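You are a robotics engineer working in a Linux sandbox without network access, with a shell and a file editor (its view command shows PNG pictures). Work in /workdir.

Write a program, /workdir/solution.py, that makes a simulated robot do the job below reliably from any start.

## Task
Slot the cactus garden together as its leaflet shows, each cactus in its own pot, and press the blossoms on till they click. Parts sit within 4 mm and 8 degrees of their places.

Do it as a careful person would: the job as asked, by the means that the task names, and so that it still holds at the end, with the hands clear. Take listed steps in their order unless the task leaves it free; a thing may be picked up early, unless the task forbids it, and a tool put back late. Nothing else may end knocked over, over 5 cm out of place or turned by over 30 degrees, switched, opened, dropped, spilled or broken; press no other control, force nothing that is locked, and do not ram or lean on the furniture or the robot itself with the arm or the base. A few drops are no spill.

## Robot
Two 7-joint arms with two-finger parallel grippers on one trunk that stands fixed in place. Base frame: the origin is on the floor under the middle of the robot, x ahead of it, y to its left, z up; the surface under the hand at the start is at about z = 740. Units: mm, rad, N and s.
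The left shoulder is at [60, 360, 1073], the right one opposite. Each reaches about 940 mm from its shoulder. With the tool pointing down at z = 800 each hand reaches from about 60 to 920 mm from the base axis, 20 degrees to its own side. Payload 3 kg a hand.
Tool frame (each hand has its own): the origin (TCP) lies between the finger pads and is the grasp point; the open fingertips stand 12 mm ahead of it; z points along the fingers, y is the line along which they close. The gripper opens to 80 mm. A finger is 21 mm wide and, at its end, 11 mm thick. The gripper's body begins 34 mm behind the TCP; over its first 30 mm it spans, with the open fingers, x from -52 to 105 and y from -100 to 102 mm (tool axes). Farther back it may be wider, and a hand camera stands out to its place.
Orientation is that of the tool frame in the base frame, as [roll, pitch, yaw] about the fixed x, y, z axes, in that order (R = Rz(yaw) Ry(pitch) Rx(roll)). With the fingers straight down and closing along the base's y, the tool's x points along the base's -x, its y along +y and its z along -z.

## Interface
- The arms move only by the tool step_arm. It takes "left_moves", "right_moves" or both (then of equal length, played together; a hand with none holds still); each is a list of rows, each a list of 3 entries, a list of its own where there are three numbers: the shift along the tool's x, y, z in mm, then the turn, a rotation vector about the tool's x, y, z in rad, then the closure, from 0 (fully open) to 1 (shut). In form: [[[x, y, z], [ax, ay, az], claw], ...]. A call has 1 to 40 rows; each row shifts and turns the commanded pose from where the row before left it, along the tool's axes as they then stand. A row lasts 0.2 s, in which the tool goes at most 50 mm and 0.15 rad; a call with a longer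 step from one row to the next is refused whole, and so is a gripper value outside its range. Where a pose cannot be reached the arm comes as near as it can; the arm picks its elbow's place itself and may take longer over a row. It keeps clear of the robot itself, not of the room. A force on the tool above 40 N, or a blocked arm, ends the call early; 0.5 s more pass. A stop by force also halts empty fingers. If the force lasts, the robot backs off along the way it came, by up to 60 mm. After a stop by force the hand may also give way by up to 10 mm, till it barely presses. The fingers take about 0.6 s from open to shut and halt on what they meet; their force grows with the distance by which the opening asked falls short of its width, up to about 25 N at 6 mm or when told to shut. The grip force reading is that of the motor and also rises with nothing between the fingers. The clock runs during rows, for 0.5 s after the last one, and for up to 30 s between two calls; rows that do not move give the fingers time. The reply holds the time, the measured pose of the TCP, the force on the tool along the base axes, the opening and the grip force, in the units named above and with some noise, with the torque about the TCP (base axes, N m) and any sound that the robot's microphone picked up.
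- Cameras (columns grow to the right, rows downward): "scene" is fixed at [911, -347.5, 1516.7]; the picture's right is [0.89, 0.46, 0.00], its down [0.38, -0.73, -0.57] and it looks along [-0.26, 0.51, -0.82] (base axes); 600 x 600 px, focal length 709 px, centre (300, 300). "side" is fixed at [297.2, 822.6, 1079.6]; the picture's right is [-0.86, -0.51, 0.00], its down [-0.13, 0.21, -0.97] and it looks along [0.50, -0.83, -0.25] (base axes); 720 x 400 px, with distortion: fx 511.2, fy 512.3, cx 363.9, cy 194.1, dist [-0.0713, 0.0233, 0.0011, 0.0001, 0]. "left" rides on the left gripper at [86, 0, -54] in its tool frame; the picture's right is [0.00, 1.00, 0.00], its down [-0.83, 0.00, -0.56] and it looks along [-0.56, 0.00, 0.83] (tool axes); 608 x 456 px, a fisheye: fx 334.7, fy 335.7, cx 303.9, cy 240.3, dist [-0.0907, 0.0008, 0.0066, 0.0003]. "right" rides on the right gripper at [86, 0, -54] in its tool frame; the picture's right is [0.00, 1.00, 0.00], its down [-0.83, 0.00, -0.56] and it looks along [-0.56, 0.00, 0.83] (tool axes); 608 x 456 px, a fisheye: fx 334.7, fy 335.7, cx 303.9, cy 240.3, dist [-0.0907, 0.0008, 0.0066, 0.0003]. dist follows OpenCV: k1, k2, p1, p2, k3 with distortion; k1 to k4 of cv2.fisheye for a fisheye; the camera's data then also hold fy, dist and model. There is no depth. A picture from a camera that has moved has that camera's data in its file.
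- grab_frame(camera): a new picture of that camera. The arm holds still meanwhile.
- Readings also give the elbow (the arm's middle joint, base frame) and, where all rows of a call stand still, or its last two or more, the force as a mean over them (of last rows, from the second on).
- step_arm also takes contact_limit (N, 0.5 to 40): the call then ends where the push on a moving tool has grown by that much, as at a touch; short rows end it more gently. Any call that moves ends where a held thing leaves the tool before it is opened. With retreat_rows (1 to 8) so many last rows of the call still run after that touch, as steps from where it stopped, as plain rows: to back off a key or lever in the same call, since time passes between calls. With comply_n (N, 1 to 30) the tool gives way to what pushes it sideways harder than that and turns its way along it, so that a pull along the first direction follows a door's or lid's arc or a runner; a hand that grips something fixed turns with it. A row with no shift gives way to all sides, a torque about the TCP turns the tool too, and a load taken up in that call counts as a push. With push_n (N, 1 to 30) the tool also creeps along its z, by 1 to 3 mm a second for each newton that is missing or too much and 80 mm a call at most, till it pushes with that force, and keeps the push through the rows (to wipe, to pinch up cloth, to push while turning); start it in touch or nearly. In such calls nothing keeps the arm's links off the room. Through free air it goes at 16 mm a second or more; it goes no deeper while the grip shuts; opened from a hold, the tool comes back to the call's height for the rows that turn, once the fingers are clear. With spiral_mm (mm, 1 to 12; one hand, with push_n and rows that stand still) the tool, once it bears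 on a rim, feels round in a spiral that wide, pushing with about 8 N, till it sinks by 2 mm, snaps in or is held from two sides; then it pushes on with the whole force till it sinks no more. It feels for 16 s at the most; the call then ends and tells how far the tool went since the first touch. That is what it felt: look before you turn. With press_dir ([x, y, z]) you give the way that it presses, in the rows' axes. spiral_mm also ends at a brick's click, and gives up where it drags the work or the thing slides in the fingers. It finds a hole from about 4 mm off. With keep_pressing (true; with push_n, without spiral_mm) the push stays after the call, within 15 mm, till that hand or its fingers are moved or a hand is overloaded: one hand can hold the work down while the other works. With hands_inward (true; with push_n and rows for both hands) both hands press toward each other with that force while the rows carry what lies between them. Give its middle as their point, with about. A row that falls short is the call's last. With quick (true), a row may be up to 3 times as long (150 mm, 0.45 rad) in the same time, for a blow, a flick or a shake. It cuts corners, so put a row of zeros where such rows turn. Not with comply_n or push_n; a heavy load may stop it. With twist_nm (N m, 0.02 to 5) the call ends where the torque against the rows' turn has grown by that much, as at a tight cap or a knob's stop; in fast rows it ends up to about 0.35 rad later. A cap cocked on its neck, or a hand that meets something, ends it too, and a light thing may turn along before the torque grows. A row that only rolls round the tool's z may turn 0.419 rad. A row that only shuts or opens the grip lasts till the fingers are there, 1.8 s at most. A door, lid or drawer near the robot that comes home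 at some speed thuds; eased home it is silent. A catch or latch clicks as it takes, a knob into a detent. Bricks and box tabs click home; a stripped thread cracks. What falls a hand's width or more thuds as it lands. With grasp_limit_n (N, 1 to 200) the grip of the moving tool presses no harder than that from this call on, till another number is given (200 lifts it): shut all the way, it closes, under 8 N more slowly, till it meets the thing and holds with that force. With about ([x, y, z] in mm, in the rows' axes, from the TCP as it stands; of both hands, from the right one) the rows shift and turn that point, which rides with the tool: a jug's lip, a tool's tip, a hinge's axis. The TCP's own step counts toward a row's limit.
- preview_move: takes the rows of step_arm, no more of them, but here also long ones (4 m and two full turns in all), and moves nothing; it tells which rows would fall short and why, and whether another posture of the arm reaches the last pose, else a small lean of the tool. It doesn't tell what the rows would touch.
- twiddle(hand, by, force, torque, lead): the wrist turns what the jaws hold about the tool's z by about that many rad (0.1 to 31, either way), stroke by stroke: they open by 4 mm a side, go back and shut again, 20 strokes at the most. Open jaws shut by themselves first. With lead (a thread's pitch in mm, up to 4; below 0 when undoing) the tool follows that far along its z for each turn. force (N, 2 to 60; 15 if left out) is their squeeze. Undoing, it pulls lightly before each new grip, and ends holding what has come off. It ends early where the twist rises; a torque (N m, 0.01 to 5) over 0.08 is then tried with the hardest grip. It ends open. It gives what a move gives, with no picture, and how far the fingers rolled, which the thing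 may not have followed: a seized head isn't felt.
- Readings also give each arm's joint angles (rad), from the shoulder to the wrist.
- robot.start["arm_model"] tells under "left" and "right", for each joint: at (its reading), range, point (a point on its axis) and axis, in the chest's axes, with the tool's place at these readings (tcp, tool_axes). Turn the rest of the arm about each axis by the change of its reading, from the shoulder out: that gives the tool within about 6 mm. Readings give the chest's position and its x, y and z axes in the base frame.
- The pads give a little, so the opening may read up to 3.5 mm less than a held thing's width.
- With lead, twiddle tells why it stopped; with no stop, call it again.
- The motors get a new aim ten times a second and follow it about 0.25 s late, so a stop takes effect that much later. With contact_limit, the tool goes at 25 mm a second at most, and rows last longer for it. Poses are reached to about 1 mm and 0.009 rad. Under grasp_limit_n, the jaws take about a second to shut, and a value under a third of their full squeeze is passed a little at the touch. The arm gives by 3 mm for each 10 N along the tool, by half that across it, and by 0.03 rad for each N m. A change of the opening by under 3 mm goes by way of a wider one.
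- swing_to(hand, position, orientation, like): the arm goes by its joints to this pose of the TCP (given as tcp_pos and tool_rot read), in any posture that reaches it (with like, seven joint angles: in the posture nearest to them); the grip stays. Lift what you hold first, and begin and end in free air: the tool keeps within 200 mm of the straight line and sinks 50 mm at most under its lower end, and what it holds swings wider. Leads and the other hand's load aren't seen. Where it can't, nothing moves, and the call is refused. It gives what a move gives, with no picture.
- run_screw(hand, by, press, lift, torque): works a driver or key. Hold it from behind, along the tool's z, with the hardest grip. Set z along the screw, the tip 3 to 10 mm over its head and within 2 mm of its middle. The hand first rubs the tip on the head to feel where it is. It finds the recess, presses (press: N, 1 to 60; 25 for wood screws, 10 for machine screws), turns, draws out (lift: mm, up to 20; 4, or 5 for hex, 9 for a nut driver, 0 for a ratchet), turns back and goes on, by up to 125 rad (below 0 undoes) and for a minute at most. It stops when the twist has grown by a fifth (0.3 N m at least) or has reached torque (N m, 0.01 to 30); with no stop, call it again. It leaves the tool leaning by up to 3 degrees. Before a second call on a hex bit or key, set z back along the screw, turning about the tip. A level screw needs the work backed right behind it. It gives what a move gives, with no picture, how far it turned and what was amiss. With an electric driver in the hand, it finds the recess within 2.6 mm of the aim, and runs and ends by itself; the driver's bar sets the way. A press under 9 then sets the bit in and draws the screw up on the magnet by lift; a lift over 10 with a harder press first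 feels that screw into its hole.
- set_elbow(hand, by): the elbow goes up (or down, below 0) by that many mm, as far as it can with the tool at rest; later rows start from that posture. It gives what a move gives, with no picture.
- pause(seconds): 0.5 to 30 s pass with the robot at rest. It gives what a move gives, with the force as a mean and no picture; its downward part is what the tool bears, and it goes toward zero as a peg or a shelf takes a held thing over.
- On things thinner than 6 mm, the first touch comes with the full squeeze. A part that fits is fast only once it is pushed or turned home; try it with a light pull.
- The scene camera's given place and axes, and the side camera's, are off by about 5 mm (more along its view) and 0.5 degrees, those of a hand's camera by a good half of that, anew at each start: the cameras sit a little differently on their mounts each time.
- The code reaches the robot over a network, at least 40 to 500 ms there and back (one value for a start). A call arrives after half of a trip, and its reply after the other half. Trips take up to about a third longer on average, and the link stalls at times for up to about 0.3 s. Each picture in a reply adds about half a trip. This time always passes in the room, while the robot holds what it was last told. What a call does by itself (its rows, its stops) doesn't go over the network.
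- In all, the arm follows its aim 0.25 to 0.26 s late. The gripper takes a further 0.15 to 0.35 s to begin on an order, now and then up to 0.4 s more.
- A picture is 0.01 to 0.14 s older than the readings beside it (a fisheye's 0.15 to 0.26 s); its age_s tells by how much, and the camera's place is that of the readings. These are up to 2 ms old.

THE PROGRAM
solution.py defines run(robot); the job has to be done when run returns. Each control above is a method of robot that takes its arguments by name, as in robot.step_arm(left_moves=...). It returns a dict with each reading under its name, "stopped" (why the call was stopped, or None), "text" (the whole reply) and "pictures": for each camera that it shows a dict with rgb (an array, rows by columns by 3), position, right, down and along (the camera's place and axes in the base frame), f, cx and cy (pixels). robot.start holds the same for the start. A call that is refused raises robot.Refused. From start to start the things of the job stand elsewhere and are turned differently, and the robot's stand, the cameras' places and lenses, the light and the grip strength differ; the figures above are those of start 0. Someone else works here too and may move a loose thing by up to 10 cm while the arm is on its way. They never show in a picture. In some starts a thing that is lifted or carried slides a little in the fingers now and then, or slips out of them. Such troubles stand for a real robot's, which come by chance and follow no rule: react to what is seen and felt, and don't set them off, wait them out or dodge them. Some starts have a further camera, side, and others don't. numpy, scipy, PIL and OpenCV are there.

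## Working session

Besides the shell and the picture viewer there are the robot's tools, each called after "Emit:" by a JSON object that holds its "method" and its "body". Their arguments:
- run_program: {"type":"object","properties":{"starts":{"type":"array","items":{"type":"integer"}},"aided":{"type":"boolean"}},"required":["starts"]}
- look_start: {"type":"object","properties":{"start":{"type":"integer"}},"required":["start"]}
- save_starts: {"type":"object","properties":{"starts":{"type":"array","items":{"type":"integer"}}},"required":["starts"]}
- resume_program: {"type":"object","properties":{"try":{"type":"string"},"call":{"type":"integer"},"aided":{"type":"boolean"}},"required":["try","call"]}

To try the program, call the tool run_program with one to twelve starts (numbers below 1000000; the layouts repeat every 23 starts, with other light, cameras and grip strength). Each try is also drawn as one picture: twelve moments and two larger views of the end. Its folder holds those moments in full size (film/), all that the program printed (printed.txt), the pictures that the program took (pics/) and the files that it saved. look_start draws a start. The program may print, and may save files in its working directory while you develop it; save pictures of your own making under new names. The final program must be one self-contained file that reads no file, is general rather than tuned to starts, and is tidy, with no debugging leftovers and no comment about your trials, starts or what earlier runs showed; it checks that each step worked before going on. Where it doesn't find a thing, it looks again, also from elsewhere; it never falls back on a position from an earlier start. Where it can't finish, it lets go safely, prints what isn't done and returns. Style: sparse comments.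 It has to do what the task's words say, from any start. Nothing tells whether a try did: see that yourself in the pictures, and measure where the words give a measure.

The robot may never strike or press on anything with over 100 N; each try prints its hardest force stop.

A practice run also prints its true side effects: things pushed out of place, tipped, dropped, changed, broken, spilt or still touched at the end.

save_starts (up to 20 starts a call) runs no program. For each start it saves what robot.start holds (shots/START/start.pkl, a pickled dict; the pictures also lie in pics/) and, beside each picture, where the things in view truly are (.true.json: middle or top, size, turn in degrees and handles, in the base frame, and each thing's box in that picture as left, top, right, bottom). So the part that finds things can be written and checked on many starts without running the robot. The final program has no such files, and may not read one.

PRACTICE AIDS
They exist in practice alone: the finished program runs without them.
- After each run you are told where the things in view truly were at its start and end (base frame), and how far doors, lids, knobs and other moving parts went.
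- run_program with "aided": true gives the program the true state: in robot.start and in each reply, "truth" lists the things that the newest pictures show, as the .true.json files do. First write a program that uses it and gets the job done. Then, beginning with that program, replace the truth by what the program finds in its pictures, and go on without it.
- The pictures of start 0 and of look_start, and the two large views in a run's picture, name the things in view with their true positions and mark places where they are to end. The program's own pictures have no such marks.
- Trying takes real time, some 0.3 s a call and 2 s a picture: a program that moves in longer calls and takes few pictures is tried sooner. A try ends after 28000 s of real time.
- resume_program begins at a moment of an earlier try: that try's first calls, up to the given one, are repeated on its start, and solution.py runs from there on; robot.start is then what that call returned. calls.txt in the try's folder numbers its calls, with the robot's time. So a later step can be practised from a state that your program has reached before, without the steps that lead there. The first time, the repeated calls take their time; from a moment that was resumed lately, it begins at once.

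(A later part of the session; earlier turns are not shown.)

```bash
cd /workdir && cat src/g_jobs.py
```

```text
# ---------------------------------------------------------------- the leaflet's steps

# offsets to try at a slot, in sweeps because the joints stick, and at a hole
ACROSS = np.outer([0, 0.6, -0.6, -1.2, -1.8, -2.3, -1.5, -0.9, -0.3, 0.3, 0.9, 1.3, 1.8, 2.3], X)
AROUND = 1.3 * np.array([(0, 0, 0), (1, 0, 0), (-1, 0, 0), (0, 1, 0), (0, -1, 0),
                         (1, 1, 0), (-1, -1, 0), (1, -1, 0), (-1, 1, 0)])
TILTS = (0, 8, -8, 15, -15, 22, -22, 30, -30)
SLOT_DEPTH, POCKET_DEPTH, POT_DEPTH, PEG = 10.0, 6.0, 26.0, 8.0
SEATED = ((np.eye(4), 0),)
FINGERTIPS = lattice((-9, 9), (-9, 9), [12])


class Job:
    """One part to be put in one place.

    seat: its pose on the host when done, but for the turns that leave it alike; depth: how far it slides in;
    grasps: hand poses on the part, each with the width between the pads and a cost;
    endings: poses on the seat at which it may be let go, each with a cost;
    stops: jobs that set the part down on the way, for a better grasp; after: jobs that will be in its way."""

    def __init__(self, part, host, seat, depth, grasps, turns=(0, 180), endings=SEATED):
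        self.part, self.host, self.seat, self.depth = part, host, seat, depth
        self.grasps, self.turns, self.endings = grasps, turns, endings
        self.stops, self.after, self.slides, self.lead, self.clicks = [], [], 3, None, False
        self.tolerance = (3.2, 6.5)
        self.offsets = ACROSS if part.shape.mask is not None else AROUND


def clear_of_palm(part, grasps):
    return [g for g in grasps if distance_to_boxes(act(inv(g[0]), part.shape.hull), BODY) > 3]


def grasps_on(part, height, width, yaws, tilts, cost=0.0):
    return clear_of_palm(part, [(shift(z=height) @ turn("z", yaw) @ turn("y", tilt) @ DOWN, width, cost + abs(tilt) / 10)
                                for yaw in yaws for tilt in tilts])


def interim_grasps(part):
    """Holds on the faces of a flat part, from all round, for between two changes of hands."""
    grasps = []
    for yaw, angle, aside in lattice((90, -90), range(0, 360, 30), (0, 25, -25)) if part.shape.mask is not None else ():
        frame = shift(z=part.shape.height / 2) @ turn("z", yaw) @ turn("y", angle) @ shift(aside)
        hull = act(inv(frame), part.shape.hull)
        band = hull[np.abs(hull[:, 0]) < 4, 2]
        grasps += [(frame @ shift(z=band.min() + 10), PLY, abs(aside) / 10)] if len(band) > 20 else []
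    return clear_of_palm(part, grasps)


def pot_grasps(yaws):
    """A pot may be gripped askew, near one end or just by its rim, if there's no room for better."""
    rim, grasps = border(octagon(*POT), 1), []
    for yaw, aside in lattice(yaws, (0, 9, -9)):
        skew, frame = abs((yaw + 45) % 90 - 45), turn("z", yaw) @ shift(aside)
        span = act(inv(frame), rim)
        span = span[np.abs(span[:, 0]) < 11, 1]
        frame = frame @ shift(y=(span.max() + span.min()) / 2)
        for tilt, low in lattice(TILTS + (38, -38, 45, -45), (8, 4, -1)) if skew < 23 or not aside else ():
            cost = abs(tilt) / 10 + abs(aside) / 3 + min(skew, 20) / 6 + 0.65 * (8 - low)
            grasps.append((frame @ shift(z=POT[2] - low) @ turn("y", tilt) @ DOWN, np.ptp(span), cost))
    return grasps


def lies_flat(part):
    return np.ptp(act(part.pose, part.shape.hull)[:, 2]) < 12


def touches(part):
    """Poses of the shut hand that press on the part from above; on a pot, with an edge of the fingertips."""
    shape, pose, poses = part.shape, part.pose, []
    if shape.guise:
        spots = [np.r_[act(pose, shape.height / 2 * Z)[:2], act(pose, shape.hull)[:, 2].max()]]
    else:
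        spots = act(pose, shape.hull[(shape.covers(shape.hull) > 3) & (shape.hull[:, 0] * pose[2, 0] > 0.8 * PLY / 2)])
        spots = np.random.default_rng(0).permutation(spots)[:30]
    rolls = (15, -15, 25, -25) if part.is_pot else (0, 10, -10, 20, -20)
    for yaw, tilt, roll in lattice(range(0, 360, 15), (0, 15, -15, 30, -30), rolls):
        T = turn("z", yaw + heading(pose)) @ turn("y", tilt) @ turn("x", roll) @ DOWN
        tips = act(T, FINGERTIPS)
        lowest = tips[tips[:, 2] < tips[:, 2].min() + 0.5].mean(0)
        poses += [(inv(pose) @ shift(*spot - lowest) @ T, 0, abs(tilt) / 15 + abs(roll) / 20) for spot in spots]
    return poses


def pinches(part):
    """Ways of pinching a part from above, however it lies. At a flat one they end level with its upper face."""
    shape, flat, small, grasps = part.shape, lies_flat(part), part.shape.size.max() < 30, []
    frames = [turn("x", 90), turn("x", -90)] + [turn("z", a) for a in range(0, 360, 15 if small else 90)]
    for frame, angle in itertools.product(frames, np.arange(0, 360, 7.5 if small else 10)):
        frame = frame @ turn("y", angle)
        slant = leaning(part.pose @ frame @ DOWN)
        hull = act(inv(frame), shape.hull)
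        for x in spaced(hull[:, 0].min() + 5, hull[:, 0].max() - 5, 6) if slant < (35 if flat else 66) else ():
            band = hull[np.abs(hull[:, 0] - x) < 10.5]
            for depth in (20,) if flat else (8, 11, 14, 17, 20) if small else (3.5, 8, 13, 20):
                tips = band[:, 2].min() + depth
                gripped = band[band[:, 2] < tips]
                sides = gripped[:, 1].min(), gripped[:, 1].max()
                less, more = sorted((gripped[np.abs(gripped[:, 1] - side) < 1.2][:, ::2] for side in sides), key=len)
                touch, width = np.ptp(more, axis=0), sides[1] - sides[0]
                opposed = (np.abs(less.mean(0) - more.mean(0)) < touch / 2 + (7 if small else 2)).all()
                if opposed and touch.max() > 5 and 0.8 * shape.size.min() < width < 73:
                    lever = abs(x - hull[:, 0].mean()) + abs(np.mean(sides) - hull[:, 1].mean())
                    aside = abs(((less if small else more)[:, 0].mean() + more[:, 0].mean()) / 2 - x)
                    cost = slant / 8 + 50 / touch.max() + 20 / depth + lever / 20 + aside / 2
                    grasp = frame @ shift(x, np.mean(sides), tips - 12)
                    if flat:
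                        above = act(part.pose @ frame, more.mean(0) @ [X, Z] + np.mean(sides) * Y)[2] + PLY / 2
                        hand = part.pose @ grasp
                        grasp = grasp @ shift(z=(above - act(hand, FINGERTIPS)[:, 2].min()) / hand[2, 2])
                    grasps.append((grasp, width, cost + slant / 5 * flat))
    return grasps


def brushes(part, pose, grasp, opening):
    """Whether the open hand would touch the part, standing at that pose, as it rises from the grasp."""
    return any(distance_to_boxes(act(inv(raised(pose @ grasp, h)) @ pose, part.shape.hull), hand_boxes(opening)) < -1
               for h in (0, 6, 12, 24, 40))


def fence_job(things):
    part, seat = things["fence"], shift(SLOT_OFFSET, 0, BOARD[2] - SLOT_DEPTH)
    job = Job(part, things["base"], seat, SLOT_DEPTH, grasps_on(part, 43, PLY, (90, -90), TILTS))
    job.lead = shift(y=-98) @ turn("x", 2) @ shift(y=98)
    return job


def pot_job(things, colour):
    seat, foot = shift(0, POCKETS[colour], BOARD[2] - POCKET_DEPTH), POT_FOOT[1] / 2
    endings = SEATED + tuple((shift(y=side * foot) @ turn("x", -side * roll) @ shift(y=-side * foot), 2 + roll / 3)
                             for roll in (5, 9, 13) for side in (1, -1))
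    job = Job(things[colour + " pot"], things["base"], seat, POCKET_DEPTH, pot_grasps((0, 180)), endings=endings)
    side, grasps = np.sign(POCKETS[colour]), pot_grasps(np.arange(0, 360, 7.5))
    places = [(side * y, (96 - y) / 10) for y in (68, 82, 96)] if side else [(y, 0) for y in (0, 14, -14, 28, -28)]
    spots = [(shift(-36, y, BOARD[2]) @ turn("z", angle), cost)
             for y, cost in places for angle in (0, 15, -15, 30, -30, 50, -50, 90)]
    job.stops = [Job(job.part, job.host, spot, 0, grasps, endings=[(np.eye(4), cost)])
                 for spot, cost in spots + [(shift(94), 0)]]
    return job


def broad_job(things, cactus):
    part = things["broad " + cactus]
    grasps = [g for below, cost in ((24, 0), (16, 1.5), (9, 4))
              for g in grasps_on(part, part.shape.height - below, PLY, (90, -90), TILTS, cost)]
    return Job(part, things[CACTI[cactus] + " pot"], shift(z=POT[2] - POT_DEPTH), POT_DEPTH, grasps)


def pegged_job(things, cactus):
    part, broad = things["pegged " + cactus], things["broad " + cactus]
    grasps = [g for below, cost in ((15, 0), (9, 4))
              for g in grasps_on(part, part.shape.height - below, PLY, (90, -90), TILTS, cost)]
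    endings = [(shift(z=early), early / 10) for early in (12, 15, 18, 21, 24)]
    return Job(part, broad, turn("z", 90), broad.shape.height, grasps, endings=endings)


def blossom_job(things, name, cactus):
    part, host = things[name], things["pegged " + cactus]
    grasps = grasps_on(part, 16, 22, range(30, 360, 60), TILTS) + grasps_on(part, 16, 25, range(0, 360, 60), TILTS, 2)
    job = Job(part, host, shift(z=host.shape.height - PEG) @ turn("z", 90), PEG, grasps, range(0, 360, 60))
    job.clicks = True
    return job


def sign_job(things):
    """With the cacti in place there's room only for a slanting hand that holds the sign by its ends."""
    grasps = [(shift(z=height) @ turn("y", side * tilt) @ turn("z", yaw) @ DOWN, 66, 1.5 * (height - 27))
              for height, tilt, side, yaw in lattice((27, 28.5, 30), range(40, 66, 2), (1, -1), (0, 180))]
    seat, endings = shift(-SLOT_OFFSET, 0, BOARD[2] - SLOT_DEPTH), [(shift(z=early), early) for early in (0, 2, 4)]
    job = Job(things["sign"], things["base"], seat, SLOT_DEPTH, grasps, endings=endings)
    job.tolerance = (3.5, 15)  # its lean is hard to see, but at the right height the slot holds it upright
    return job


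def leaflet_steps(things):
    fence, (left, middle, right) = fence_job(things), [pot_job(things, colour) for colour in POCKETS]
    left.after, right.after, middle.after = [fence], [fence], [fence, left, right]
    return [[fence], [left, right, middle],
            [broad_job(things, cactus) for cactus in CACTI], [pegged_job(things, cactus) for cactus in CACTI],
            [blossom_job(things, "blossom %d" % i, cactus) for i, cactus in enumerate(CACTI)], [sign_job(things)]]


class Plan(collections.namedtuple("Plan", "cost job arm grasp width seat ending", defaults=(None, None))):
    @property
    def target(self):
        """The hand's pose as it lets go."""
        return self.job.host.pose @ self.seat @ self.ending @ self.grasp

    @property
    def entry(self):
        """How far the part slides in before it's let go."""
        return self.job.depth - self.ending[2, 3] * (self.ending[2, 2] == 1)


STOPPING, SLIDING, DRAGGING, ROLLING, PINCHING, RELAYING, SETTING_DOWN = 8.0, 4.0, 30.0, 80.0, 10.0, 30.0, 110.0


def release_opening(plan):
    return min(80, plan.width + 8 + 1.3 * leaning(plan.ending))


def rated(plans, rate, limit=np.inf, keep=1):
    """Adds rate(plan) to the plans' costs and returns the few cheapest."""
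    best = []
    for plan in sorted(plans, key=lambda p: p.cost):
        if plan.cost >= limit:
            break
        plan = plan._replace(cost=plan.cost + rate(plan))
        if plan.cost < limit:
            best = sorted(best + [plan], key=lambda p: p.cost)[:keep]
            limit = best[-1].cost if len(best) == keep else limit
    return best


def tightness(room):
    return 60 / room ** 2 + 8 / room


def distinct(plans):
    """The cheapest plan for each hold."""
    return list({(p.arm, id(p.grasp)): p for p in sorted(plans, key=lambda p: -p.cost)}.values())


def cheapest(plans, most=np.inf):
    return min([plan.cost for plan in plans] + [most])


class Planner:
    """Chooses hand, grasp and way of letting go for one part.

    early: the jobs that come before this one have yet to be done."""

    def __init__(self, cell, job, early=False):
        self.cell, self.job, self.part, self.early, self.rooms = cell, job, job.part, early, {}
        arm = self.part.carrier
        self.held = [Plan(0, job, arm, inv(self.part.pose) @ arm.pose, arm.width + 1)] if arm in cell.arms else []
        self.now = cell.space(job.part)
        with supposing(job.after * early):
            self.later = cell.space(job.part) if early else self.now
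            self.ready = not job.stops or self.vacant(job, 2) and not (early and (self.held or self.part.strayed))

    def finals(self):
        """The best ways of putting the part in its place, however it's come by."""
        return rated(self.endings(self.job, self.holds(self.job)), self.placing(self.later), keep=80)

    def booked(self):
        """Hand poses and openings that are needed for the pots that go in before this one."""
        plans = [plan for job in self.job.after if job.stops for plan in Planner(self.cell, job, self.early).direct()]
        return [use for plan in plans for use in ((plan.job.part.pose @ plan.grasp, plan.width + SPARE),
                                                  (plan.target, release_opening(plan)))]

    def pinches(self):
        """All the holds on a part that has fallen, the best first."""
        grasps = pinches(self.part) if self.part.strayed and not self.held else ()
        lying = Job(self.part, self.job.host, inv(self.job.host.pose) @ self.part.pose, 0, grasps, (0,))
        return sorted(self.endings(lying, self.holds(lying), PINCHING), key=lambda p: p.cost)

    def makeshifts(self):
        """The present hold, or the holds that can be had on a fallen part where it lies."""
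        return self.held or rated(self.pinches, self.picking(self.now, self.part.pose), keep=500)

    def stations(self):
        """The pot's stops that are of use, each with what it costs to go on from there."""
        stations = []
        for stop in self.job.stops:
            there = stop.host.pose @ stop.seat
            onward = self.vacant(stop, 8) and rated(self.finals, self.picking(self.later, there))
            if onward:
                pot = Space([Thing("pot", self.part.shape, there)], -np.inf)
                crowding = sum(tightness(max(pot.hand_room(*use), 1.5)) for use in self.booked)
                stations.append((stop, onward[0].cost + STOPPING + crowding))
        return stations

    def takers(self):
        """Holds for a hand that takes the part over, each with what it costs to go on from there."""
        job = self.job
        plans = rated(self.endings(job, self.holds(job)) * self.ready, self.placing(self.later), keep=200)
        plans = distinct(plans + self.staged(4, np.inf, 200))
        interim = self.holds(Job(self.part, job.host, job.seat, 0, interim_grasps(self.part)))
        return plans + [hold._replace(cost=hold.cost + last.cost + RELAYING, job=job, seat=last.seat, ending=last.ending)
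                        for hold in interim for last in rated(plans, self.taking(hold))]

    def rating(self, space, arm, T, opening, rise):
        key = (space, T.round(2).tobytes(), opening)
        if key not in self.rooms:
            room = 12
            for h in (0, 15, 40):
                room = space.hand_room(raised(T, h), opening, room) if room > 0.5 else room
            self.rooms[key] = room
        room = self.rooms[key]
        slack = room > 0.5 and arm.slack(T) and min(arm.slack(T), arm.slack(raised(T, rise)))
        if not slack or self.cell.wall_room(arm.spheres(T)) < 15:
            return np.inf
        failures = sum(np.exp(-np.square(np.divide(gap(T, S), 12)).sum()) for S in arm.shunned)
        return tightness(room) + 100 / (min(slack, 25) + 3) - 4.6 + 8 * failures if failures < 2.5 else np.inf

    def picking(self, space, start):
        def rate(plan):
            cost = self.rating(space, plan.arm, start @ plan.grasp, plan.width + SPARE, 60)
            awkward = cost < np.inf and leaning(start) > 5
            return np.inf if awkward and brushes(self.part, start, plan.grasp, plan.width + SPARE) else cost
        return rate

    def placing(self, space):
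        def rate(plan):
            target, opening = plan.target, release_opening(plan)
            cost = self.rating(space, plan.arm, target, opening, plan.job.depth + 25)
            awkward = cost < np.inf and (self.held or self.part.strayed)
            return np.inf if awkward and brushes(self.part, target @ inv(plan.grasp), plan.grasp, opening) else cost
        return rate

    def taking(self, first):
        """Rates holds by the room that they leave to the other hand at its first hold."""
        giver = Space([Thing("hand", hand_shape(round(first.width + SPARE)), first.grasp)], -np.inf)

        def rate(plan):
            room = 15 * (plan.arm is not first.arm)
            for back in (0, 10, 25, 50):
                room = giver.hand_room(plan.grasp @ shift(z=-back), plan.width + SPARE, room) if room > 3 else 0
            return 60 / room - 4 if room > 3 else np.inf
        return rate

    def holds(self, job):
        return [Plan(cost, job, arm, grasp, width) for arm in self.cell.arms for grasp, width, cost in job.grasps]

    def endings(self, job, holds, extra=0):
        ways = [(job.seat @ turn("z", angle), ending, cost) for angle in job.turns for ending, cost in job.endings]
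        return [hold._replace(cost=hold.cost + cost + extra, job=job, seat=seat, ending=ending)
                for hold in holds for seat, ending, cost in ways]

    def vacant(self, job, room):
        """Whether a pot at the job's seat would keep that far from the other pots."""
        others = [t for t in self.cell.scene if t is not self.part and t.is_pot]
        return bool(Space(others, -np.inf).room(job.host.pose @ job.seat, self.part.shape.boxes) > room)

    def direct(self):
        """The best plan that takes the part straight to its place, in a list that may be empty."""
        job = self.job
        if not self.ready:
            return []
        picking = self.picking(self.later, self.part.pose)
        holds = self.held or rated(self.holds(job), picking, keep=40) + self.makeshifts
        best = rated(self.endings(job, holds), self.placing(self.later))
        return job.stops and not self.held and rated(self.finals, picking, cheapest(best)) or best

    def stops(self, holds, limit, keep=1):
        """Plans for setting the pot down where it can be grasped anew."""
        options = [plan for stop, cost in (self.stations if holds else ()) for plan in self.endings(stop, holds, cost)]
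        return rated(options, self.placing(self.now), limit, keep)

    def staged(self, dearest, limit, keep):
        """Plans that lead to a stop from the pot's good grasps."""
        holds = self.holds(self.job.stops[0]) if self.job.stops else []
        return self.stops([hold for hold in holds if hold.cost < dearest], limit, keep)

    def onward(self, hold):
        """What it costs at least to go on from the hold."""
        holds = [hold._replace(cost=0)]
        cost = cheapest(rated(self.endings(self.job, holds) * self.ready, self.placing(self.later)), SETTING_DOWN)
        cost = cheapest(self.stops(holds, cost), cost) - RELAYING
        return cheapest(rated(self.takers, self.taking(hold), cost), cost) + RELAYING

    def free_places(self):
        """Poses to which the part can be slid in a straight line, within the stretch of table that's in use."""
        part, start, hull = self.part, self.part.pose, self.part.shape.hull
        layers = [hull[np.abs(hull[:, 2] - z) < 6] for z in np.arange(4, part.shape.height, 8)]
        boxes, bottom = np.array([(layer.min(0), layer.max(0)) for layer in layers]), act(start, hull)[:, 2].min()
        taller = [t for t in self.cell.scene if t is not part and act(t.pose, t.shape.hull)[:, 2].max() > bottom + 5]
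        floor = Space(taller, -np.inf)
        room, in_use = floor.room(start, boxes), self.cell.stretch()
        for angle in range(0, 360, 5 if part.strayed else 15):
            for far in range(5, 225 if part.strayed else 125, 5):
                there = shift(*turn("z", angle + heading(self.cell.wall))[:3, 0] * far) @ start
                if floor.room(there, boxes) < min(3, room + far / 20) or not in_use(act(there, boxes.mean((0, 1)))):
                    break
                if far in (20, 35, 55, 80, 120) and angle % 15 == 0 or far in (100, 140, 180, 220) and part.strayed:
                    yield there

    def slides(self, limit):
        """The best plan for sliding the part to where it's easier to grasp."""
        job, start, finals, options = self.job, self.part.pose, self.finals, []
        toll = SLIDING if not self.part.strayed else ROLLING if job.clicks else DRAGGING
        if self.pinches:
            some = [self.pinches[i - 1] for i in np.unique(np.geomspace(1, len(self.pinches), 500).astype(int))]
            finals = finals * self.ready + rated(some, self.onward, limit - toll, 150)
        spare = limit - toll - cheapest(finals)
        pressing = Job(self.part, job.host, start, 0, touches(self.part) if spare > 0 else ())
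        presses = rated(self.holds(pressing), self.picking(self.now, start), spare, 50)
        staged = distinct(self.staged(6, limit - toll, 600)) if presses else []
        for there in self.free_places() if presses else ():
            onward = rated(finals, self.picking(self.later, there), limit - toll)
            onward = rated(staged, self.picking(self.now, there), cheapest(onward, limit - toll)) or onward
            slide = Job(self.part, job.host, inv(job.host.pose) @ there, 0, (), (0,))
            options += self.endings(slide, presses, onward[0].cost + toll + gap(start, there)[0] / 100) if onward else []
        return rated(options, lambda plan: max(
            self.rating(self.now, plan.arm, T, 0, 50) for T in straight(start @ plan.grasp, plan.target, 25)), limit)

    def relay(self, limit):
        """The next plan for one hand to hold the part anyhow and for the other to take it over, in a list."""
        limit, best = limit - RELAYING, []
        for first in self.makeshifts:
            for second in rated(self.takers, self.taking(first), limit - first.cost) if first.cost < limit else ():
                limit = first.cost + second.cost
                best = [(second if self.held else first)._replace(cost=limit + RELAYING)]
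        return best

    def plan(self):
        """The direct plan or, where that's better, one that first brings the part into an easier place or hold; or None."""
        job, part, best = self.job, self.part, self.direct()
        if job.stops and self.finals:
            holds = self.held or rated(self.holds(job.stops[0]), self.picking(self.now, part.pose),
                                       cheapest(best) - STOPPING - cheapest(self.finals), 30) + self.makeshifts
            best = self.stops(holds, cheapest(best)) or best
        best = self.relay(cheapest(best)) or best
        if job.slides and not self.held and (part.strayed or job.stops) and self.finals:
            best = best or [hold._replace(cost=hold.cost + SETTING_DOWN) for hold in self.makeshifts[:1]]
            best = self.slides(cheapest(best, 260 if part.strayed else 90)) or best
        return best[0] if best else None


@contextlib.contextmanager
def supposing(jobs):
    """Within this, the things stand as if the jobs were done."""
    homes = [(job.part, job.part.link, job.part.carrier) for job in jobs]
    for job in jobs:
        job.part.link, job.part.carrier = Link(job.seat, PLAY), job.host
    yield
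    for part, link, carrier in homes:
        part.link, part.carrier = link, carrier


def easiest_order(cell, jobs):
    """The order of one step's jobs in which the parts are least in each other's way."""
    @functools.cache
    def cost(job, done):
        with supposing(done):
            planner = Planner(cell, job)
            return cheapest(planner.direct(), 22 + cheapest(planner.finals, 50))

    return min(itertools.permutations(jobs),
               key=lambda order: sum(cost(job, frozenset(order[:i])) ** 2 for i, job in enumerate(order)))
```

```bash
cd /workdir && sed -n 1,330p src/h_work.py
```

```text
# ---------------------------------------------------------------- keeping the things in view

SLID = np.r_[4, 0.5, 4, np.radians([1.5, 8, 1.5])]
NUDGED = np.r_[6, 6, 0.5, np.radians([0.3, 0.3, 4])]
ASKEW = np.r_[3, 3, 4, np.radians([5, 6, 4])]
FALLEN = spread(4, 7)
BORNE_OUT, PLAINLY_SEEN, BEYOND_DOUBT = 0.2, 0.27, 0.37
CLOSER_VIEWS = (-90, 55), (-15, 35), (10, 80), (70, 45)


def sightline(part, hand):
    """The direction along which a view adds most to what the holding hand's camera sees."""
    if part.shape.mask is not None:
        return part.pose[:3, 0]
    return hand[:3, 1] if leaning(part.pose) < 45 else Z


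class Watcher(Survey):
    def viewpoints(self, arm, targets, poses, axis):
        """Hand poses whose camera sees each thing's points, clear of the other hand's poses; the best first."""
        other, space, boxes = self.other(arm), self.space(), arm.boxes
        spheres = np.vstack([other.spheres()] + [other.spheres(T) for T in poses if other.slack(T)])
        centre, rated = np.mean([points.mean(0) for points in targets.values()], 0), []
        for azimuth, elevation, distance in lattice(range(0, 360, 20), (20, 30, 42, 58), (170, 215, 270, 340)):
            T = self.view(arm, centre, azimuth, elevation, distance)
            if arm.slack(T) < 10:
                continue
            own = arm.spheres(T)
            if apart(own, spheres) > 25 and self.wall_room(own) > 30 and space.hand_room(T, arm.width) > 20:
                camera, hands = T @ arm.mount.pose, [(other.pose, other.boxes), (T, boxes)]
                shares = np.array([1 - hidden(camera[:3, 3], points, hands, self.scene, thing).mean()
                                   for thing, points in targets.items()])
                sight = np.prod(shares * np.minimum(shares, 0.4)) ** (1 / len(shares))
                sight *= 0.3 ** sum(np.linalg.norm(camera[:3, 3] - place) < 80 for place in self.blind)
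                rated.append((sight * (0.2 + abs(camera[:3, 2] @ axis)) / distance, T))
        return [T for _, T in best_first(rated)]

    def watch(self, arm, things, place, axis, poses=()):
        """Brings the arm's camera to where it sees the things near that place, if it can along the axis."""
        targets = {}
        for thing in things:
            points = act(thing.pose, thing.shape.edges[:, :3])
            distance = np.linalg.norm(points - place, axis=1)
            near = points[distance < max(45, np.sort(distance)[20])]
            targets[thing] = near[::len(near) // 40 + 1]
        return any(self.travel(arm, T, insist=False) for T in self.viewpoints(arm, targets, list(poses), axis)[:32:2])

    def track(self, pictures, *things):
        """Updates the things, and what they stand on, from pictures taken near them."""
        for thing in things:
            if thing.carrier in self.arms:
                sagged = [shift(*-sag * thing.carrier.pose[2, :3]) for sag in (7, 14, 21)]
                line_up(pictures, [thing], self.scene, thing.carrier.slip, SLID, sagged)
                continue
            *riders, root = ancestors(thing)
            line_up(pictures, [root] + (riders or self.load(root)), self.scene, root.link, ASKEW if root.strayed else NUDGED)
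            for rider in riders[::-1]:
                line_up(pictures, [rider], self.scene, rider.link, ASKEW if rider is thing else rider.link.sigma)
        everything = list(dict.fromkeys(t for thing in things for t in ancestors(thing)))
        self.fit(pictures, everything)
        for thing in everything:
            if not thing.carrier:
                thing.link.set(thing.link.pose)
        keep(self, pictures)

    def follow(self, pictures, block):
        """Allows for a push along the block, which leaves most of its edges in line. Returns whether there was one."""
        before, axis = block.pose, block.pose[:3, block.shape.size.argmax()]
        pushes = [shift(*far * axis) for far in range(-88, 89, 22) if far]
        line_up(pictures, [block] + self.load(block), self.scene, block.link, NUDGED, pushes)
        return gap(before, block.pose)[0] > 12

    def confirm(self, pictures, *things, least=BORNE_OUT):
        """Tracks the things; raises Trouble if one of them isn't to be seen where it was thought to be."""
        family = [t for thing in things for t in ancestors(thing)]
        links = [t.link for t in family] + [arm.slip for arm in self.arms]
        before = [(link.pose, link.mean) for link in links]
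        self.track(pictures, *things)
        log("  agree", np.array([agreement(pictures, [thing], self.scene, 0.3) for thing in things]))
        missing = [t for t in things if agreement(pictures, [t], self.scene, 0.3) < least + 0.12 * t.is_pot]
        for thing in missing:
            thing.missing = True
        if missing:
            self.blind += [picture.pose[:3, 3] for picture in pictures]
            for link, (pose, mean) in zip(links, before):
                link.pose, link.mean = pose, mean
            raise Trouble("the %s is not to be seen in its place" % missing[0].name)

    def glance_round(self, picture):
        """Raises Trouble if the picture shows that something nearby has been moved."""
        eye = picture.pose[:3, 3]
        for thing in self.scene if all(np.linalg.norm(eye - place) > 30 for place in self.blind) else ():
            if len(thing.shape.edges) and not thing.carrier and np.linalg.norm(thing.pose[:3, 3] - eye) < 300:
                pose = thing.link.pose
                align([picture], [thing], self.scene, thing.link, AT_REST * 0.7)
                share, thing.link.pose = agreement([picture], [thing], self.scene, 0.5), pose
                if share < 0.16:
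                    thing.missing = True
                    self.blind.append(eye)
                    raise Trouble("the %s seems to have been moved" % thing.name)

    def whereabouts(self, pictures, thing, centre):
        """The best fits of a thing that may have been moved or have fallen: (quality, pose), the best first."""
        shape, around = thing.shape, scattered(shift(*centre[:2], self.table), (170, 170))
        known = [thing.pose] + [T for T in (thing.origin, thing.aim) if T is not None and thing.strayed]
        results = self.try_places(pictures, thing, known, ASKEW if shape.falls else STANDING)
        if results[0][0] < 0.45:
            relief = Relief(self, thing)
            found = self.seek(pictures, thing, [around], STANDING)
            if shape.falls:
                lying = [relief.rested(tumbled(around @ fall)) for fall in shape.falls]
                found += self.seek(pictures, thing, lying, FALLEN, True)
                found += self.seek(pictures, thing, [relief.rested(around)], STANDING)
            for quality, pose in [result for result in found if not shape.falls or relief.bears(result[1])]:
                alike = [pose @ turn("z", a) for a in range(0, 360, 2 * shape.guise or 180)]
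                pose = min(alike, key=lambda T: gap(thing.pose, T)[1])
                results.append((quality * (0.95 if thing.strayed else 0.8), pose))
        return best_first(results)

    def polish(self, pictures, thing, results):
        """The best fit of a fallen thing near the given ones; one in which it lies level is preferred."""
        rng, middle = np.random.default_rng(0), shift(z=thing.shape.height / 2)
        results = self.try_places(pictures, thing, [pose for _, pose in best_first(results)[:8]], FALLEN * 0.6)
        for _ in range(3):
            shaken = [T @ middle @ twist(rng.normal(size=6) * FALLEN) @ inv(middle) for _, T in results[:4] * 3]
            results = best_first(results[:3] + self.try_places(pictures, thing, shaken, FALLEN))
        pose = results[0][1] @ middle
        axis = np.abs(pose[2, :3]).argmax()
        pose[:3, :3] = Rotation.align_vectors([Z * pose[2, axis]], [pose[:3, axis]])[0].as_matrix() @ pose[:3, :3]
        sigma = np.r_[3, 3, 3, 0.005 + 0.07 * np.eye(3)[axis]]
        quality, pose = self.try_places(pictures, thing, [pose @ inv(middle)], sigma)[0]
        return best_first(results + [(1.1 * quality, pose)])[0]

    def relocate(self, pictures, thing, asides=()):
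        """Finds the thing anew, in the pictures or else in further ones along the table. Returns whether it could."""
        def moved(pose):
            return thing.strayed or np.greater(gap(thing.pose, pose), (6, 12)).any()

        found = []
        for aside in (None, *asides):
            centre = np.r_[thing.pose[:2, 3], self.table + 20] + (aside or 0) * self.things["base"].pose[:3, 1]
            pictures = pictures if aside is None else self.overview(centre, 380)
            results = self.whereabouts(pictures, thing, centre)
            quality, pose = results[0]
            log("  look for", thing.name, aside, np.array([r[0] for r in results[:6]]), pose[:3, 3], round(leaning(pose)))
            if thing.shape.falls and quality > 0.17 and (moved(pose) or quality < PLAINLY_SEEN):
                pictures = pictures + self.overview(act(pose, thing.shape.hull).mean(0), 220, CLOSER_VIEWS)
                results += self.whereabouts(pictures, thing, pose[:3, 3]) if quality < 0.4 else []
                quality, pose = self.polish(pictures, thing, results)
                log("  closer", quality, pose[:3, 3], round(leaning(pose)))
            found.append((quality, pose))
            keep(self, pictures)
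            if quality > (BEYOND_DOUBT if thing.strayed else PLAINLY_SEEN):
                break
        quality, pose = best_first(found)[0]
        if quality > PLAINLY_SEEN and moved(pose):
            thing.strayed = bool(thing.shape.falls) and not (thing.is_pot and self.on_table(pose))
            thing.put(pose, spread(1.5, 2) if thing.strayed else AT_REST)
        elif quality > PLAINLY_SEEN:
            thing.put(pose, carrier=thing.carrier)
        keep(self, pictures)
        compare(self, self.robot.truth, [thing.name])
        return quality > PLAINLY_SEEN

    def look_for(self, thing):
        """Searches for the thing, before it for what it stood on, and after it for what it may have struck."""
        def doubtful(other, least):
            return other.carrier not in self.arms and agreement(pictures, [other], self.scene, 0.5) < least

        pictures, root = self.overview(np.r_[thing.pose[:2, 3], self.table + 30]), ancestors(thing)[-1]
        if not root.shape.falls:
            self.follow(pictures, root)
        for carrier in ancestors(thing)[:0:-1]:
            if doubtful(carrier, BORNE_OUT):
                self.relocate(pictures, carrier, [0])
        fallen = thing.strayed
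        if not self.relocate(pictures, thing, (0, 200, -200)) and fallen:
            raise Lost("the %s is not to be found" % thing.name)
        thing.missing = False
        for other in sorted(self.scene, key=lambda t: len(t.chain)) if fallen or thing.strayed else ():
            if len(other.shape.edges) and gap(other.pose, thing.pose)[0] < 200 and doubtful(other, 0.15):
                self.relocate(pictures, other)

    def look_in_hand(self, arm):
        """Finds how a part has come to lie in the fingers."""
        part, observer = arm.held, self.other(arm)
        lifted = raised(arm.pose, max(0, self.table + 200 - arm.pose[2, 3]))
        self.park(observer, [lifted])
        self.travel(arm, lifted)
        pictures = [self.picture(arm)]
        for axis in (arm.pose[:3, 1], arm.pose[:3, 0]):
            pictures += [self.picture(observer)] if self.watch(observer, [part], arm.pose[:3, 3], axis) else []
        pads = arm.pose @ turn("x", 90)
        guesses = scattered(pads, (35, 35)) @ inv(pads) @ part.pose
        results = self.try_places(pictures, part, [part.pose], FALLEN) + self.seek(pictures, part, [guesses], FALLEN, True)
        quality, pose = max(results, key=lambda r: r[0])
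        log("  in hand", np.array([r[0] for r in results]), between(part.pose, pose) * DEG)
        keep(self, pictures)
        part.missing = False
        if quality > BORNE_OUT:
            arm.hold(part, pose)
        else:
            self.set_down(arm)

    def let_go(self, arm):
        arm.lose()
        arm.grip(min(arm.width + SPARE, 80))
        arm.move(raised(arm.pose, 60), 10, contact_limit=15)

    def set_down(self, arm):
        """Puts the held part back where it came from, or else where there's most room, and lets go."""
        part, space, in_use, relief = arm.held, self.space(), self.stretch(), Relief(self, arm.held)
        grip, middle = inv(arm.pose) @ part.pose, part.shape.height / 2 * Z
        hand = part.origin @ inv(grip)
        attitude = (hand if leaning(hand @ DOWN) < 45 else DOWN) @ grip
        attitude = shift(*-act(attitude, middle)) @ attitude
        base, grid = self.things["base"].pose, lattice(range(-90, 121, 30), range(-300, 301, 30), range(0, 360, 45))
        places = relief.rested(np.array([base @ shift(x, y) @ turn("z", angle) @ attitude for x, y, angle in grid]))
        spots = [raised(P, 4) @ inv(grip) for P in places if in_use(act(P, middle)) and P[2, 3] < self.table + 150]
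        spots.sort(key=lambda T: relief.clearances(T @ grip).mean() - 2 * space.room(T @ grip, part.shape.boxes, 3)
                   - space.hand_room(raised(T, 20), 80, 40) / 3)
        with contextlib.suppress(Trouble):
            self.park(self.other(arm), spots[:1])
        for T in [part.origin @ inv(grip)] * (not part.strayed) + spots:
            if space.hand_room(T, arm.width + SPARE) > 1 and arm.slack(T) and self.travel(arm, raised(T, 50)):
                for offset in act(part.pose, ACROSS) - part.pose[:3, 3]:
                    arm.move(shift(*offset + 20 * Z) @ T, 10, contact_limit=8)
                    arm.move(shift(*offset) @ T, 2.5, contact_limit=4)
                    if (arm.reading - T)[2, 3] < 3:
                        break
                self.let_go(arm)
                raise Trouble("the %s had to be set down" % part.name)
        raise Lost("there's no room to set down the " + part.name)


# ---------------------------------------------------------------- handling the parts


class Builder(Watcher):
    def approach(self, plan, opening):
        """Brings the hand over the part, looking at it on the way. Returns the hand's pose on the part."""
        arm, part, pictures = plan.arm, plan.job.part, []
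        T = part.pose @ plan.grasp
        before = part.pose  # dbg

        def look():
            pictures.append(self.picture(arm))
            self.confirm(pictures[-1:], part)
            self.glance_round(pictures[-1])
            if np.greater(gap(T, part.pose @ plan.grasp), (9, 9)).any():
                raise Trouble("the %s stands otherwise than was thought" % part.name)

        self.park(self.other(arm), [T, raised(T, 100), plan.target])
        arm.grip(80)
        if self.watch(arm, [part], T[:3, 3], sightline(part, T)):
            look()
        arm.grip(opening)
        if not self.travel(arm, raised(part.pose @ plan.grasp, 55)):
            arm.shunned.append(part.pose @ plan.grasp)
            raise Trouble("no way to the " + part.name)
        look()
        self.track(pictures, part)
        log(" pick", between(before, part.pose) * DEG, [agreement([p], [part], self.scene).round(2).item() for p in pictures])
        return part.pose @ plan.grasp

    def slide(self, plan):
        """Draws the part along the table with the fingertips pressed on it."""
        arm, part = plan.arm, plan.job.part
        T = self.approach(plan, 0)
        untouched = arm.move(raised(T, 8), 15, contact_limit=6) and arm.move(raised(T, -10), 1.5, contact_limit=3)
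        log(" touch", (arm.reading - T)[:3, 3], untouched)
        if untouched or (arm.reading - T)[2, 3] > 4:
            arm.shunned.append(T)
            raise Trouble("the fingers missed the top of the " + part.name)
        start = arm.pose
        end = shift(*(plan.target - T)[:2, 3]) @ start
        arm.run([start] * 2 + straight(start, end, 6 if part.strayed else 4), push_n=4, press_dir=(-start[2, :3]).tolist())
        arm.arrive(arm.reading)
        part.put(shift(*(arm.pose - start)[:2, 3]) @ part.pose)
        arm.move(raised(arm.pose, 55), 10)
        before = part.pose  # dbg
        self.confirm([self.picture(arm)], part)
        log(" slid", between(before, part.pose) * DEG, sound(arm))

    def pick(self, plan):
        arm, part = plan.arm, plan.job.part
        T = self.approach(plan, min(plan.width + SPARE, 80))
        flat = lies_flat(part)
        if self.space(part).hand_room(T, arm.opening) < -0.5:
            raise Trouble("the %s stands closer to something than was thought" % part.name)
        T = raised(T, -9 * flat)  # the fingertips feel for what a flat part lies on
        if not (arm.move(raised(T, 30), 15) and arm.move(T, 5, contact_limit=6)):
            short = (arm.reading - T)[2, 3]
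            log(" short by", (arm.reading - T)[:3, 3], sound(arm))
            if short > 2.5 + 4 * flat:
                arm.shunned.append(T)
                raise Trouble("the fingers met something at the " + part.name)
            T = raised(T, short + (0.6 if flat else 2))
        arm.run([T] * 2)
        if not arm.close_on(part, plan.width):
            arm.shunned.append(T)
            part.missing = part.strayed
            raise Trouble("missed the " + part.name)
        part.origin, part.aim, part.clicked = part.pose, None, False
        arm.hold(part, part.pose)
        up = part.pose[:3, 2] if leaning(part.pose) < 20 else Z
        if not arm.move(shift(*up * 25) @ arm.pose, 5, contact_limit=10):
            raise Trouble("the %s did not come free" % part.name)
        arm.move(raised(arm.pose, 25), 20)
        self.check_turn(arm)

    def check_turn(self, arm):
        """A pot or blossom may have turned, and a pot shifted, as the fingers closed on it."""
        part, before = arm.held, arm.held.pose
        if part.shape.guise:
            places = [shift(*aside * arm.pose[:3, 0]) @ before @ turn("z", share * part.shape.guise)
                      for aside, share in lattice((0, 10, -10) if part.is_pot else (0,), np.linspace(-0.53, 0.53, 9))]
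            sigma = np.r_[np.array([0.16, 0.16, 0.06]) * part.shape.height, np.radians([2, 2, 6])]
            results = self.try_places([self.picture(arm)], part, places, sigma)
            arm.hold(part, max(results, key=lambda r: r[0] * (1 - min(gap(before, r[1])[1], 10) / 60))[1])
            log(" in hand", arm.width, between(before, part.pose) * DEG, np.array([r[0] for r in results[:5]]))

    def meetings(self, giver, taker, grasp):
        """Poses of the giving hand, over the table, at which the other can come at the part; the best first."""
        space, base, rated = self.space(), self.things["base"].pose, []
        across = inv(giver.pose) @ giver.held.pose @ grasp
        for i, rotation in enumerate(Rotation.random(1500, random_state=0).as_matrix()):
            T = shift(base[0, 3] - 70, base[1, 3] * (i % 2), self.table + (220, 260, 300)[i % 3])
            T[:3, :3] = rotation
            poses, upward = [(giver, T), (taker, T @ across)], max(T[2, 2], (T @ across)[2, 2])
```

```bash
cd /workdir && sed -n 330,630p src/h_work.py; ls runs/040_start106 runs/040_start107; cat runs/040_start106/calls.txt | tail -5
```

```text
            poses, upward = [(giver, T), (taker, T @ across)], max(T[2, 2], (T @ across)[2, 2])
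            poses += [(arm, U @ shift(z=-100)) for arm, U in poses]
            if upward < 0.3 and all(arm.slack(U) > 12 for arm, U in poses):
                a, b = giver.spheres(T), taker.spheres(T @ across)
                margin = min([apart(a[11:18], b), apart(a, b[11:18]), self.wall_room(a), self.wall_room(b)]
                             + [space.hand_room(U, 80, 50) for _, U in poses]
                             + [space.room(T @ inv(giver.pose) @ giver.held.pose, giver.held.shape.boxes, 50)])
                if margin > 35:
                    rated.append((30 * upward + T[2, 3] / 10 - min([arm.slack(U) for arm, U in poses] + [25]), T))
        return [T for _, T in sorted(rated, key=lambda r: r[0])]

    def hand_over(self, plan):
        """The planned hand takes the part from the other in the air."""
        taker, giver, part = plan.arm, self.other(plan.arm), plan.job.part
        self.park(taker)
        if not any(self.travel(giver, T) for T in self.meetings(giver, taker, plan.grasp)[:10]):
            raise Trouble("the hands find no place to meet")
        taker.grip(80)
        T, pictures = part.pose @ plan.grasp, [self.picture(giver)]
        for axis in (T[:3, 1], T[:3, 0]):
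            pictures += [self.picture(taker)] if self.watch(taker, [part], T[:3, 3], axis) else []
        self.confirm(pictures, part)
        log(" meeting", between(np.eye(4), giver.slip.pose) * DEG)
        planner = Planner(self, plan.job)
        if planner.taking(planner.held[0])(plan) == np.inf:
            raise Trouble("the %s has shifted in the hand" % part.name)
        taker.grip(min(plan.width + SPARE, 80))
        if not self.travel(taker, part.pose @ plan.grasp @ shift(z=-100)):
            taker.shunned.append(plan.target)
            raise Trouble("no way to the other hand")
        try:
            taker.move(part.pose @ plan.grasp @ shift(z=-45), 15, contact_limit=6)
            taker.run([taker.pose] * 2)
            giver.run([giver.pose])
            self.confirm(pictures[1:] + [self.picture(giver), self.picture(taker)], part)
            T = part.pose @ plan.grasp
            if not (taker.move(T @ shift(z=-30), 10, contact_limit=6) and taker.move(T, 5, contact_limit=4)
                    and taker.run([T] * 2) and taker.close_on(part, plan.width)):
                log(" short by", between(T, taker.reading) * DEG, sound(taker))
                taker.shunned.append(plan.target)
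                raise Trouble("the %s hand did not get hold of the %s" % (taker.side, part.name))
        except Trouble:
            taker.grip(min(plan.width + SPARE, 80))
            taker.move(taker.pose @ shift(z=-90), 15, contact_limit=15)
            raise
        pose, giver.held = part.pose, None
        taker.hold(part, pose)
        giver.grip(min(giver.width + SPARE, 80))
        giver.move(giver.pose @ shift(z=-100), 10, contact_limit=15)
        taker.run([taker.pose])
        self.park(giver, [plan.target])
        self.check_turn(taker)

    def aim(self, plan, height, lead=None):
        """The hand's pose that holds the part so high over its seat."""
        job, attitude = plan.job, plan.ending if lead is None else lead
        return job.host.pose @ plan.seat @ shift(z=height) @ attitude @ inv(job.part.pose) @ plan.arm.pose

    def place(self, plan):
        job, arm, observer = plan.job, plan.arm, self.other(plan.arm)
        job.part.aim = job.host.pose @ plan.seat
        if not self.travel(arm, self.aim(plan, plan.entry + 25)):
            self.park(observer, [plan.target])
            if not self.travel(arm, self.aim(plan, plan.entry + 25)):
                arm.shunned.append(plan.target)
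                raise Trouble("no way to the place of the " + job.part.name)
        for _ in range(2):
            self.hover(plan)
            mark(self, "hover " + job.part.name, plan)
            if not arm.reaches(straight(arm.pose, self.aim(plan, 0), 15)):
                log(" observer away")
                self.park(observer, [plan.target])
            if self.insert(plan):
                return self.release(plan)
            arm.move(self.aim(plan, plan.entry + 12, job.lead), 10)
            arm.hold(job.part, job.part.pose)
        arm.shunned.append(plan.target)
        job.host.missing = not job.host.shape.falls
        raise Trouble("the %s won't go in" % job.part.name)

    def hover(self, plan):
        """Lines the part up just over its place, by both cameras."""
        job, arm, observer = plan.job, plan.arm, self.other(plan.arm)
        place = act(job.host.pose @ plan.seat, job.depth * Z)
        poses = [raised(arm.pose, h) for h in (60, -plan.entry / 2, -plan.entry - 20)]
        watching = self.watch(observer, [job.part, job.host], place, sightline(job.part, arm.pose), poses)
        for look in range(5):
            pictures = [self.picture(a) for a in [arm] + [observer] * watching]
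            if not look and not job.host.shape.falls and self.follow(pictures, job.host):
                raise Trouble("the %s has been moved" % job.host.name)
            self.confirm(pictures, job.part, job.host)
            log(" slip", between(np.eye(4), arm.slip.pose) * DEG, "off", between(job.host.pose @ plan.seat, job.part.pose) * DEG, watching)
            start, target = arm.pose, self.aim(plan, plan.entry + (3 if look else 5), job.lead)
            if not (arm.move(target, 10, contact_limit=8) and arm.run([target] * 2)):
                if "other arm" in arm.reply["text"]:
                    self.blind.append(pictures[-1].pose[:3, 3])
                    self.park(observer, [plan.target])
                else:
                    arm.shunned.append(plan.target)
                raise Trouble("the %s hand can't line up the %s" % (arm.side, job.part.name))
            if look and np.less(gap(start, target), (4.5, 2.5)).all():
                return

    def insert(self, plan):
        """Lowers the part; where it meets an edge on the way, it tries a little to each side."""
        job, arm = plan.job, plan.arm
        axes, start = (job.host.pose @ plan.seat)[:3, :3], arm.pose
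        ends = [self.aim(plan, 1, job.lead)] * (job.lead is not None) + [self.aim(plan, -3)]
        for offset in job.offsets if job.depth else job.offsets[:1]:
            sunk = max(0, (start - arm.pose)[:3, 3] @ axes[:, 2] - 2.5)
            above = shift(*axes @ (offset - sunk * Z)) @ start
            way = [shift(*axes[:, 2] * 2.5) @ arm.pose, above, above] if offset.any() else [start]
            for T in ends:
                way += straight(way[-1], shift(*axes @ offset) @ T, 1.2 if job.depth < 30 else 2.5, 0.004)
            arm.run(way, contact_limit=4)
            left = (arm.reading - ends[-1])[:3, 3] @ axes[:, 2] - 3
            log(" insert", offset[:2], left, bool(arm.reply["stopped"]), sound(arm))
            if job.clicks and not job.part.clicked and left < PEG - 2:
                arm.move(shift(*axes @ (offset - 4 * Z)) @ ends[-1], 1.2, contact_limit=14)
                log(" press", (arm.reading - ends[-1])[:3, 3] @ axes[:, 2] - 3, sound(arm))
            if job.part.clicked if job.clicks else left < 2.5:
                return True
            if offset.any() and (start - arm.reading)[:3, 3] @ axes[:, 2] < 0.8:
                break
        return False

    def release(self, plan):
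        job, arm, part = plan.job, plan.arm, plan.job.part
        arm.held, part.strayed = None, False
        part.put(job.host.pose @ plan.seat, PLAY if job.depth else AT_REST, job.host)
        arm.grip(release_opening(plan))
        arm.move(raised(arm.pose, 50), 10)
        self.confirm([self.picture(a) for a in self.arms], part, least=PLAINLY_SEEN)
        log(" placed", between(job.host.pose @ plan.seat, part.pose) * DEG)

    def examine(self, job):
        """Takes a closer look, from two sides, at a part that seems to sit not quite right."""
        if self.seated(job) or not self.seated(job, 6):
            return
        part, pictures = job.part, []
        seat = min((job.host.pose @ job.seat @ turn("z", a) for a in job.turns), key=lambda T: gap(T, part.pose)[1])
        part.put(seat, PLAY, job.host)
        for arm, axis in zip(self.arms, (X, unit(X + Y))):
            self.park(self.other(arm))
            if self.watch(arm, [part, job.host], act(seat, job.depth * Z), seat[:3, :3] @ axis):
                pictures.append(self.picture(arm))
        self.confirm(pictures, part)
        log(" examined", part.name, len(pictures), between(seat, part.pose) * DEG)

    def recover(self):
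        """After a mishap the hands rise clear of the things, and what's missing is looked for."""
        for arm in self.arms:
            arm.run([arm.pose] * 3)
            if self.space().hand_room(arm.pose, arm.width) < 15:
                arm.move(raised(arm.pose, 50), 10, contact_limit=15)
            if not arm.held and self.space().hand_room(arm.pose, 80) > 5:
                arm.grip(80)
        for thing in self.scene:
            if thing.missing and thing.carrier in self.arms:
                self.look_in_hand(thing.carrier)
            elif thing.missing:
                self.look_for(thing)

    def seated(self, job, leeway=1):
        part, middle = job.part, shift(z=job.part.shape.height / 2)
        if part.carrier in self.arms or part.missing:
            return False
        pose = inv(job.host.pose) @ part.pose @ middle
        gaps = np.array([gap(job.seat @ turn("z", angle) @ middle, pose) for angle in job.turns])
        return part.clicked and gaps[0, 0] < 6 * leeway if job.clicks else (gaps / leeway < job.tolerance).all(1).any()

    def done(self, job):
        """Whether the part is seated; if so, it counts as riding on its host from now on."""
        if not self.seated(job):
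            return False
        job.part.strayed = False
        job.part.put(job.part.pose, PLAY, job.host)
        return True

    def advance(self, job, early):
        """Takes the part one stage on; if it's early, only towards a better grasp. Returns whether there was one."""
        part, planner = job.part, Planner(self, job, early)
        barred = self.load(part) or any(t.strayed for t in ancestors(job.host))
        plan = not barred and planner.plan() or None
        log(part.name, describe(plan, self), "HELD" * len(planner.held))
        if planner.held and not plan:
            job.slides = max(job.slides - 1, 0)
            self.set_down(part.carrier)
        elif planner.held:
            (self.place if plan.arm is part.carrier else self.hand_over)(plan)
        elif not plan or early and plan.job is job:
            return False
        elif plan.width:
            self.pick(plan)
        else:
            job.slides -= 1
            self.slide(plan)
        return True

    def install(self, job, early=False):
        """Works on the job till it's done or there's no way on."""
        troubles, mended = 0, 0
        for _ in range(30):
            try:
                if mended < troubles:
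                    self.recover()
                    mended = troubles
                self.examine(job)
                if self.done(job) or not self.advance(job, early):
                    return
            except Trouble as trouble:
                troubles += 1
                if isinstance(trouble, Lost) or troubles > 10:
                    raise
                print("Trying again:", trouble)
                log("TROUBLE", trouble)
                mark(self, "trouble")
        raise Lost("too many tries with the " + job.part.name)

    def make_way(self, job, halves):
        """Stands the cactus half that keeps the hand from a pot in the fence's empty block."""
        half = min(halves, key=lambda other: gap(other.part.pose, job.part.pose)[0])
        options = []
        for y in (70, -70):
            aside = Job(half.part, self.things["fence block"], shift(0, y, 6), SLOT_DEPTH, half.grasps)
            aside.tolerance, plans = (8, 10), Planner(self, aside).direct()
            with supposing([aside]):
                plan = plans and Planner(self, job).plan()
            options += [(plans[0].cost + plan.cost, y, aside)] if plan else []
        if options:
            self.install(min(options)[2])
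            self.install(job)

    def build(self, steps):
        """Always works on the first step that isn't done."""
        for job in 2 * steps[1]:
            self.install(job, early=True)
        for _ in range(len(steps) + 6):
            jobs = next(filter(None, ([job for job in jobs if not self.done(job)] for jobs in steps)), None)
            if not jobs and self.inspect([job for jobs in steps for job in jobs]):
                return
            for job in easiest_order(self, jobs or []):
                self.install(job)
                if job.stops and not self.seated(job):
                    self.make_way(job, steps[2] + steps[3])
                compare(self, self.robot.truth, [job.part.name, 'base'])
                mark(self, job.part.name + ' done')

    def inspect(self, jobs):
        """Looks the garden over from several sides. Returns whether all the jobs are done."""
        pictures = self.overview(act(self.things["base"].pose, 60 * Z), 270)
        self.track(pictures, self.things["base"])
        for job in jobs:
            line_up(pictures, [job.part], self.scene, job.part.link, ASKEW)
            share = agreement(pictures, [job.part], self.scene, 0.3)
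            log(" inspect", job.part.name, share, between(job.host.pose @ job.seat, job.part.pose) * DEG)
            if share < BORNE_OUT:
                self.relocate(pictures, job.part)
        keep(self, pictures)
        for job in jobs:
            with contextlib.suppress(Trouble):
                self.examine(job)
        return all(map(self.seated, jobs))

    def withdraw(self):
        """Lets go of what's still held, at worst on what lies under the hand, and takes the hands clear."""
        for arm in self.arms:
            with contextlib.suppress(Trouble, self.robot.Refused):
                if arm.held:
                    self.set_down(arm)
            with contextlib.suppress(Trouble, self.robot.Refused):
                if arm.held:
                    arm.move(raised(arm.pose, self.table - arm.pose[2, 3]), 5, contact_limit=4)
                if arm.held and arm.reply["stopped"]:
                    self.let_go(arm)
        for arm in self.arms if self.things else ():
            with contextlib.suppress(Trouble, self.robot.Refused):
                if self.space().hand_room(arm.pose, arm.width) < 15:
                    arm.move(raised(arm.pose, 50), 10, contact_limit=15)
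                self.park(arm)


def run(robot):
    builder, steps = Builder(robot), []
    try:
        builder.survey()
        steps = leaflet_steps(builder.things)
        builder.build(steps)
    except Exception as trouble:
        print("Can't go on:", trouble)
        log(traceback.format_exc())
    builder.withdraw()
    left = [job.part.name for jobs in steps for job in jobs if not builder.seated(job)] if steps else ["everything"]
    print("Not done: " + ", ".join(left) if left else "The cactus garden is complete.")


runs/040_start106:
pics
printed.txt
solution.py

runs/040_start107:
calls.txt
film
film.png
pics
printed.txt
solution.pycat: runs/040_start106/calls.txt: No such file or directory
```

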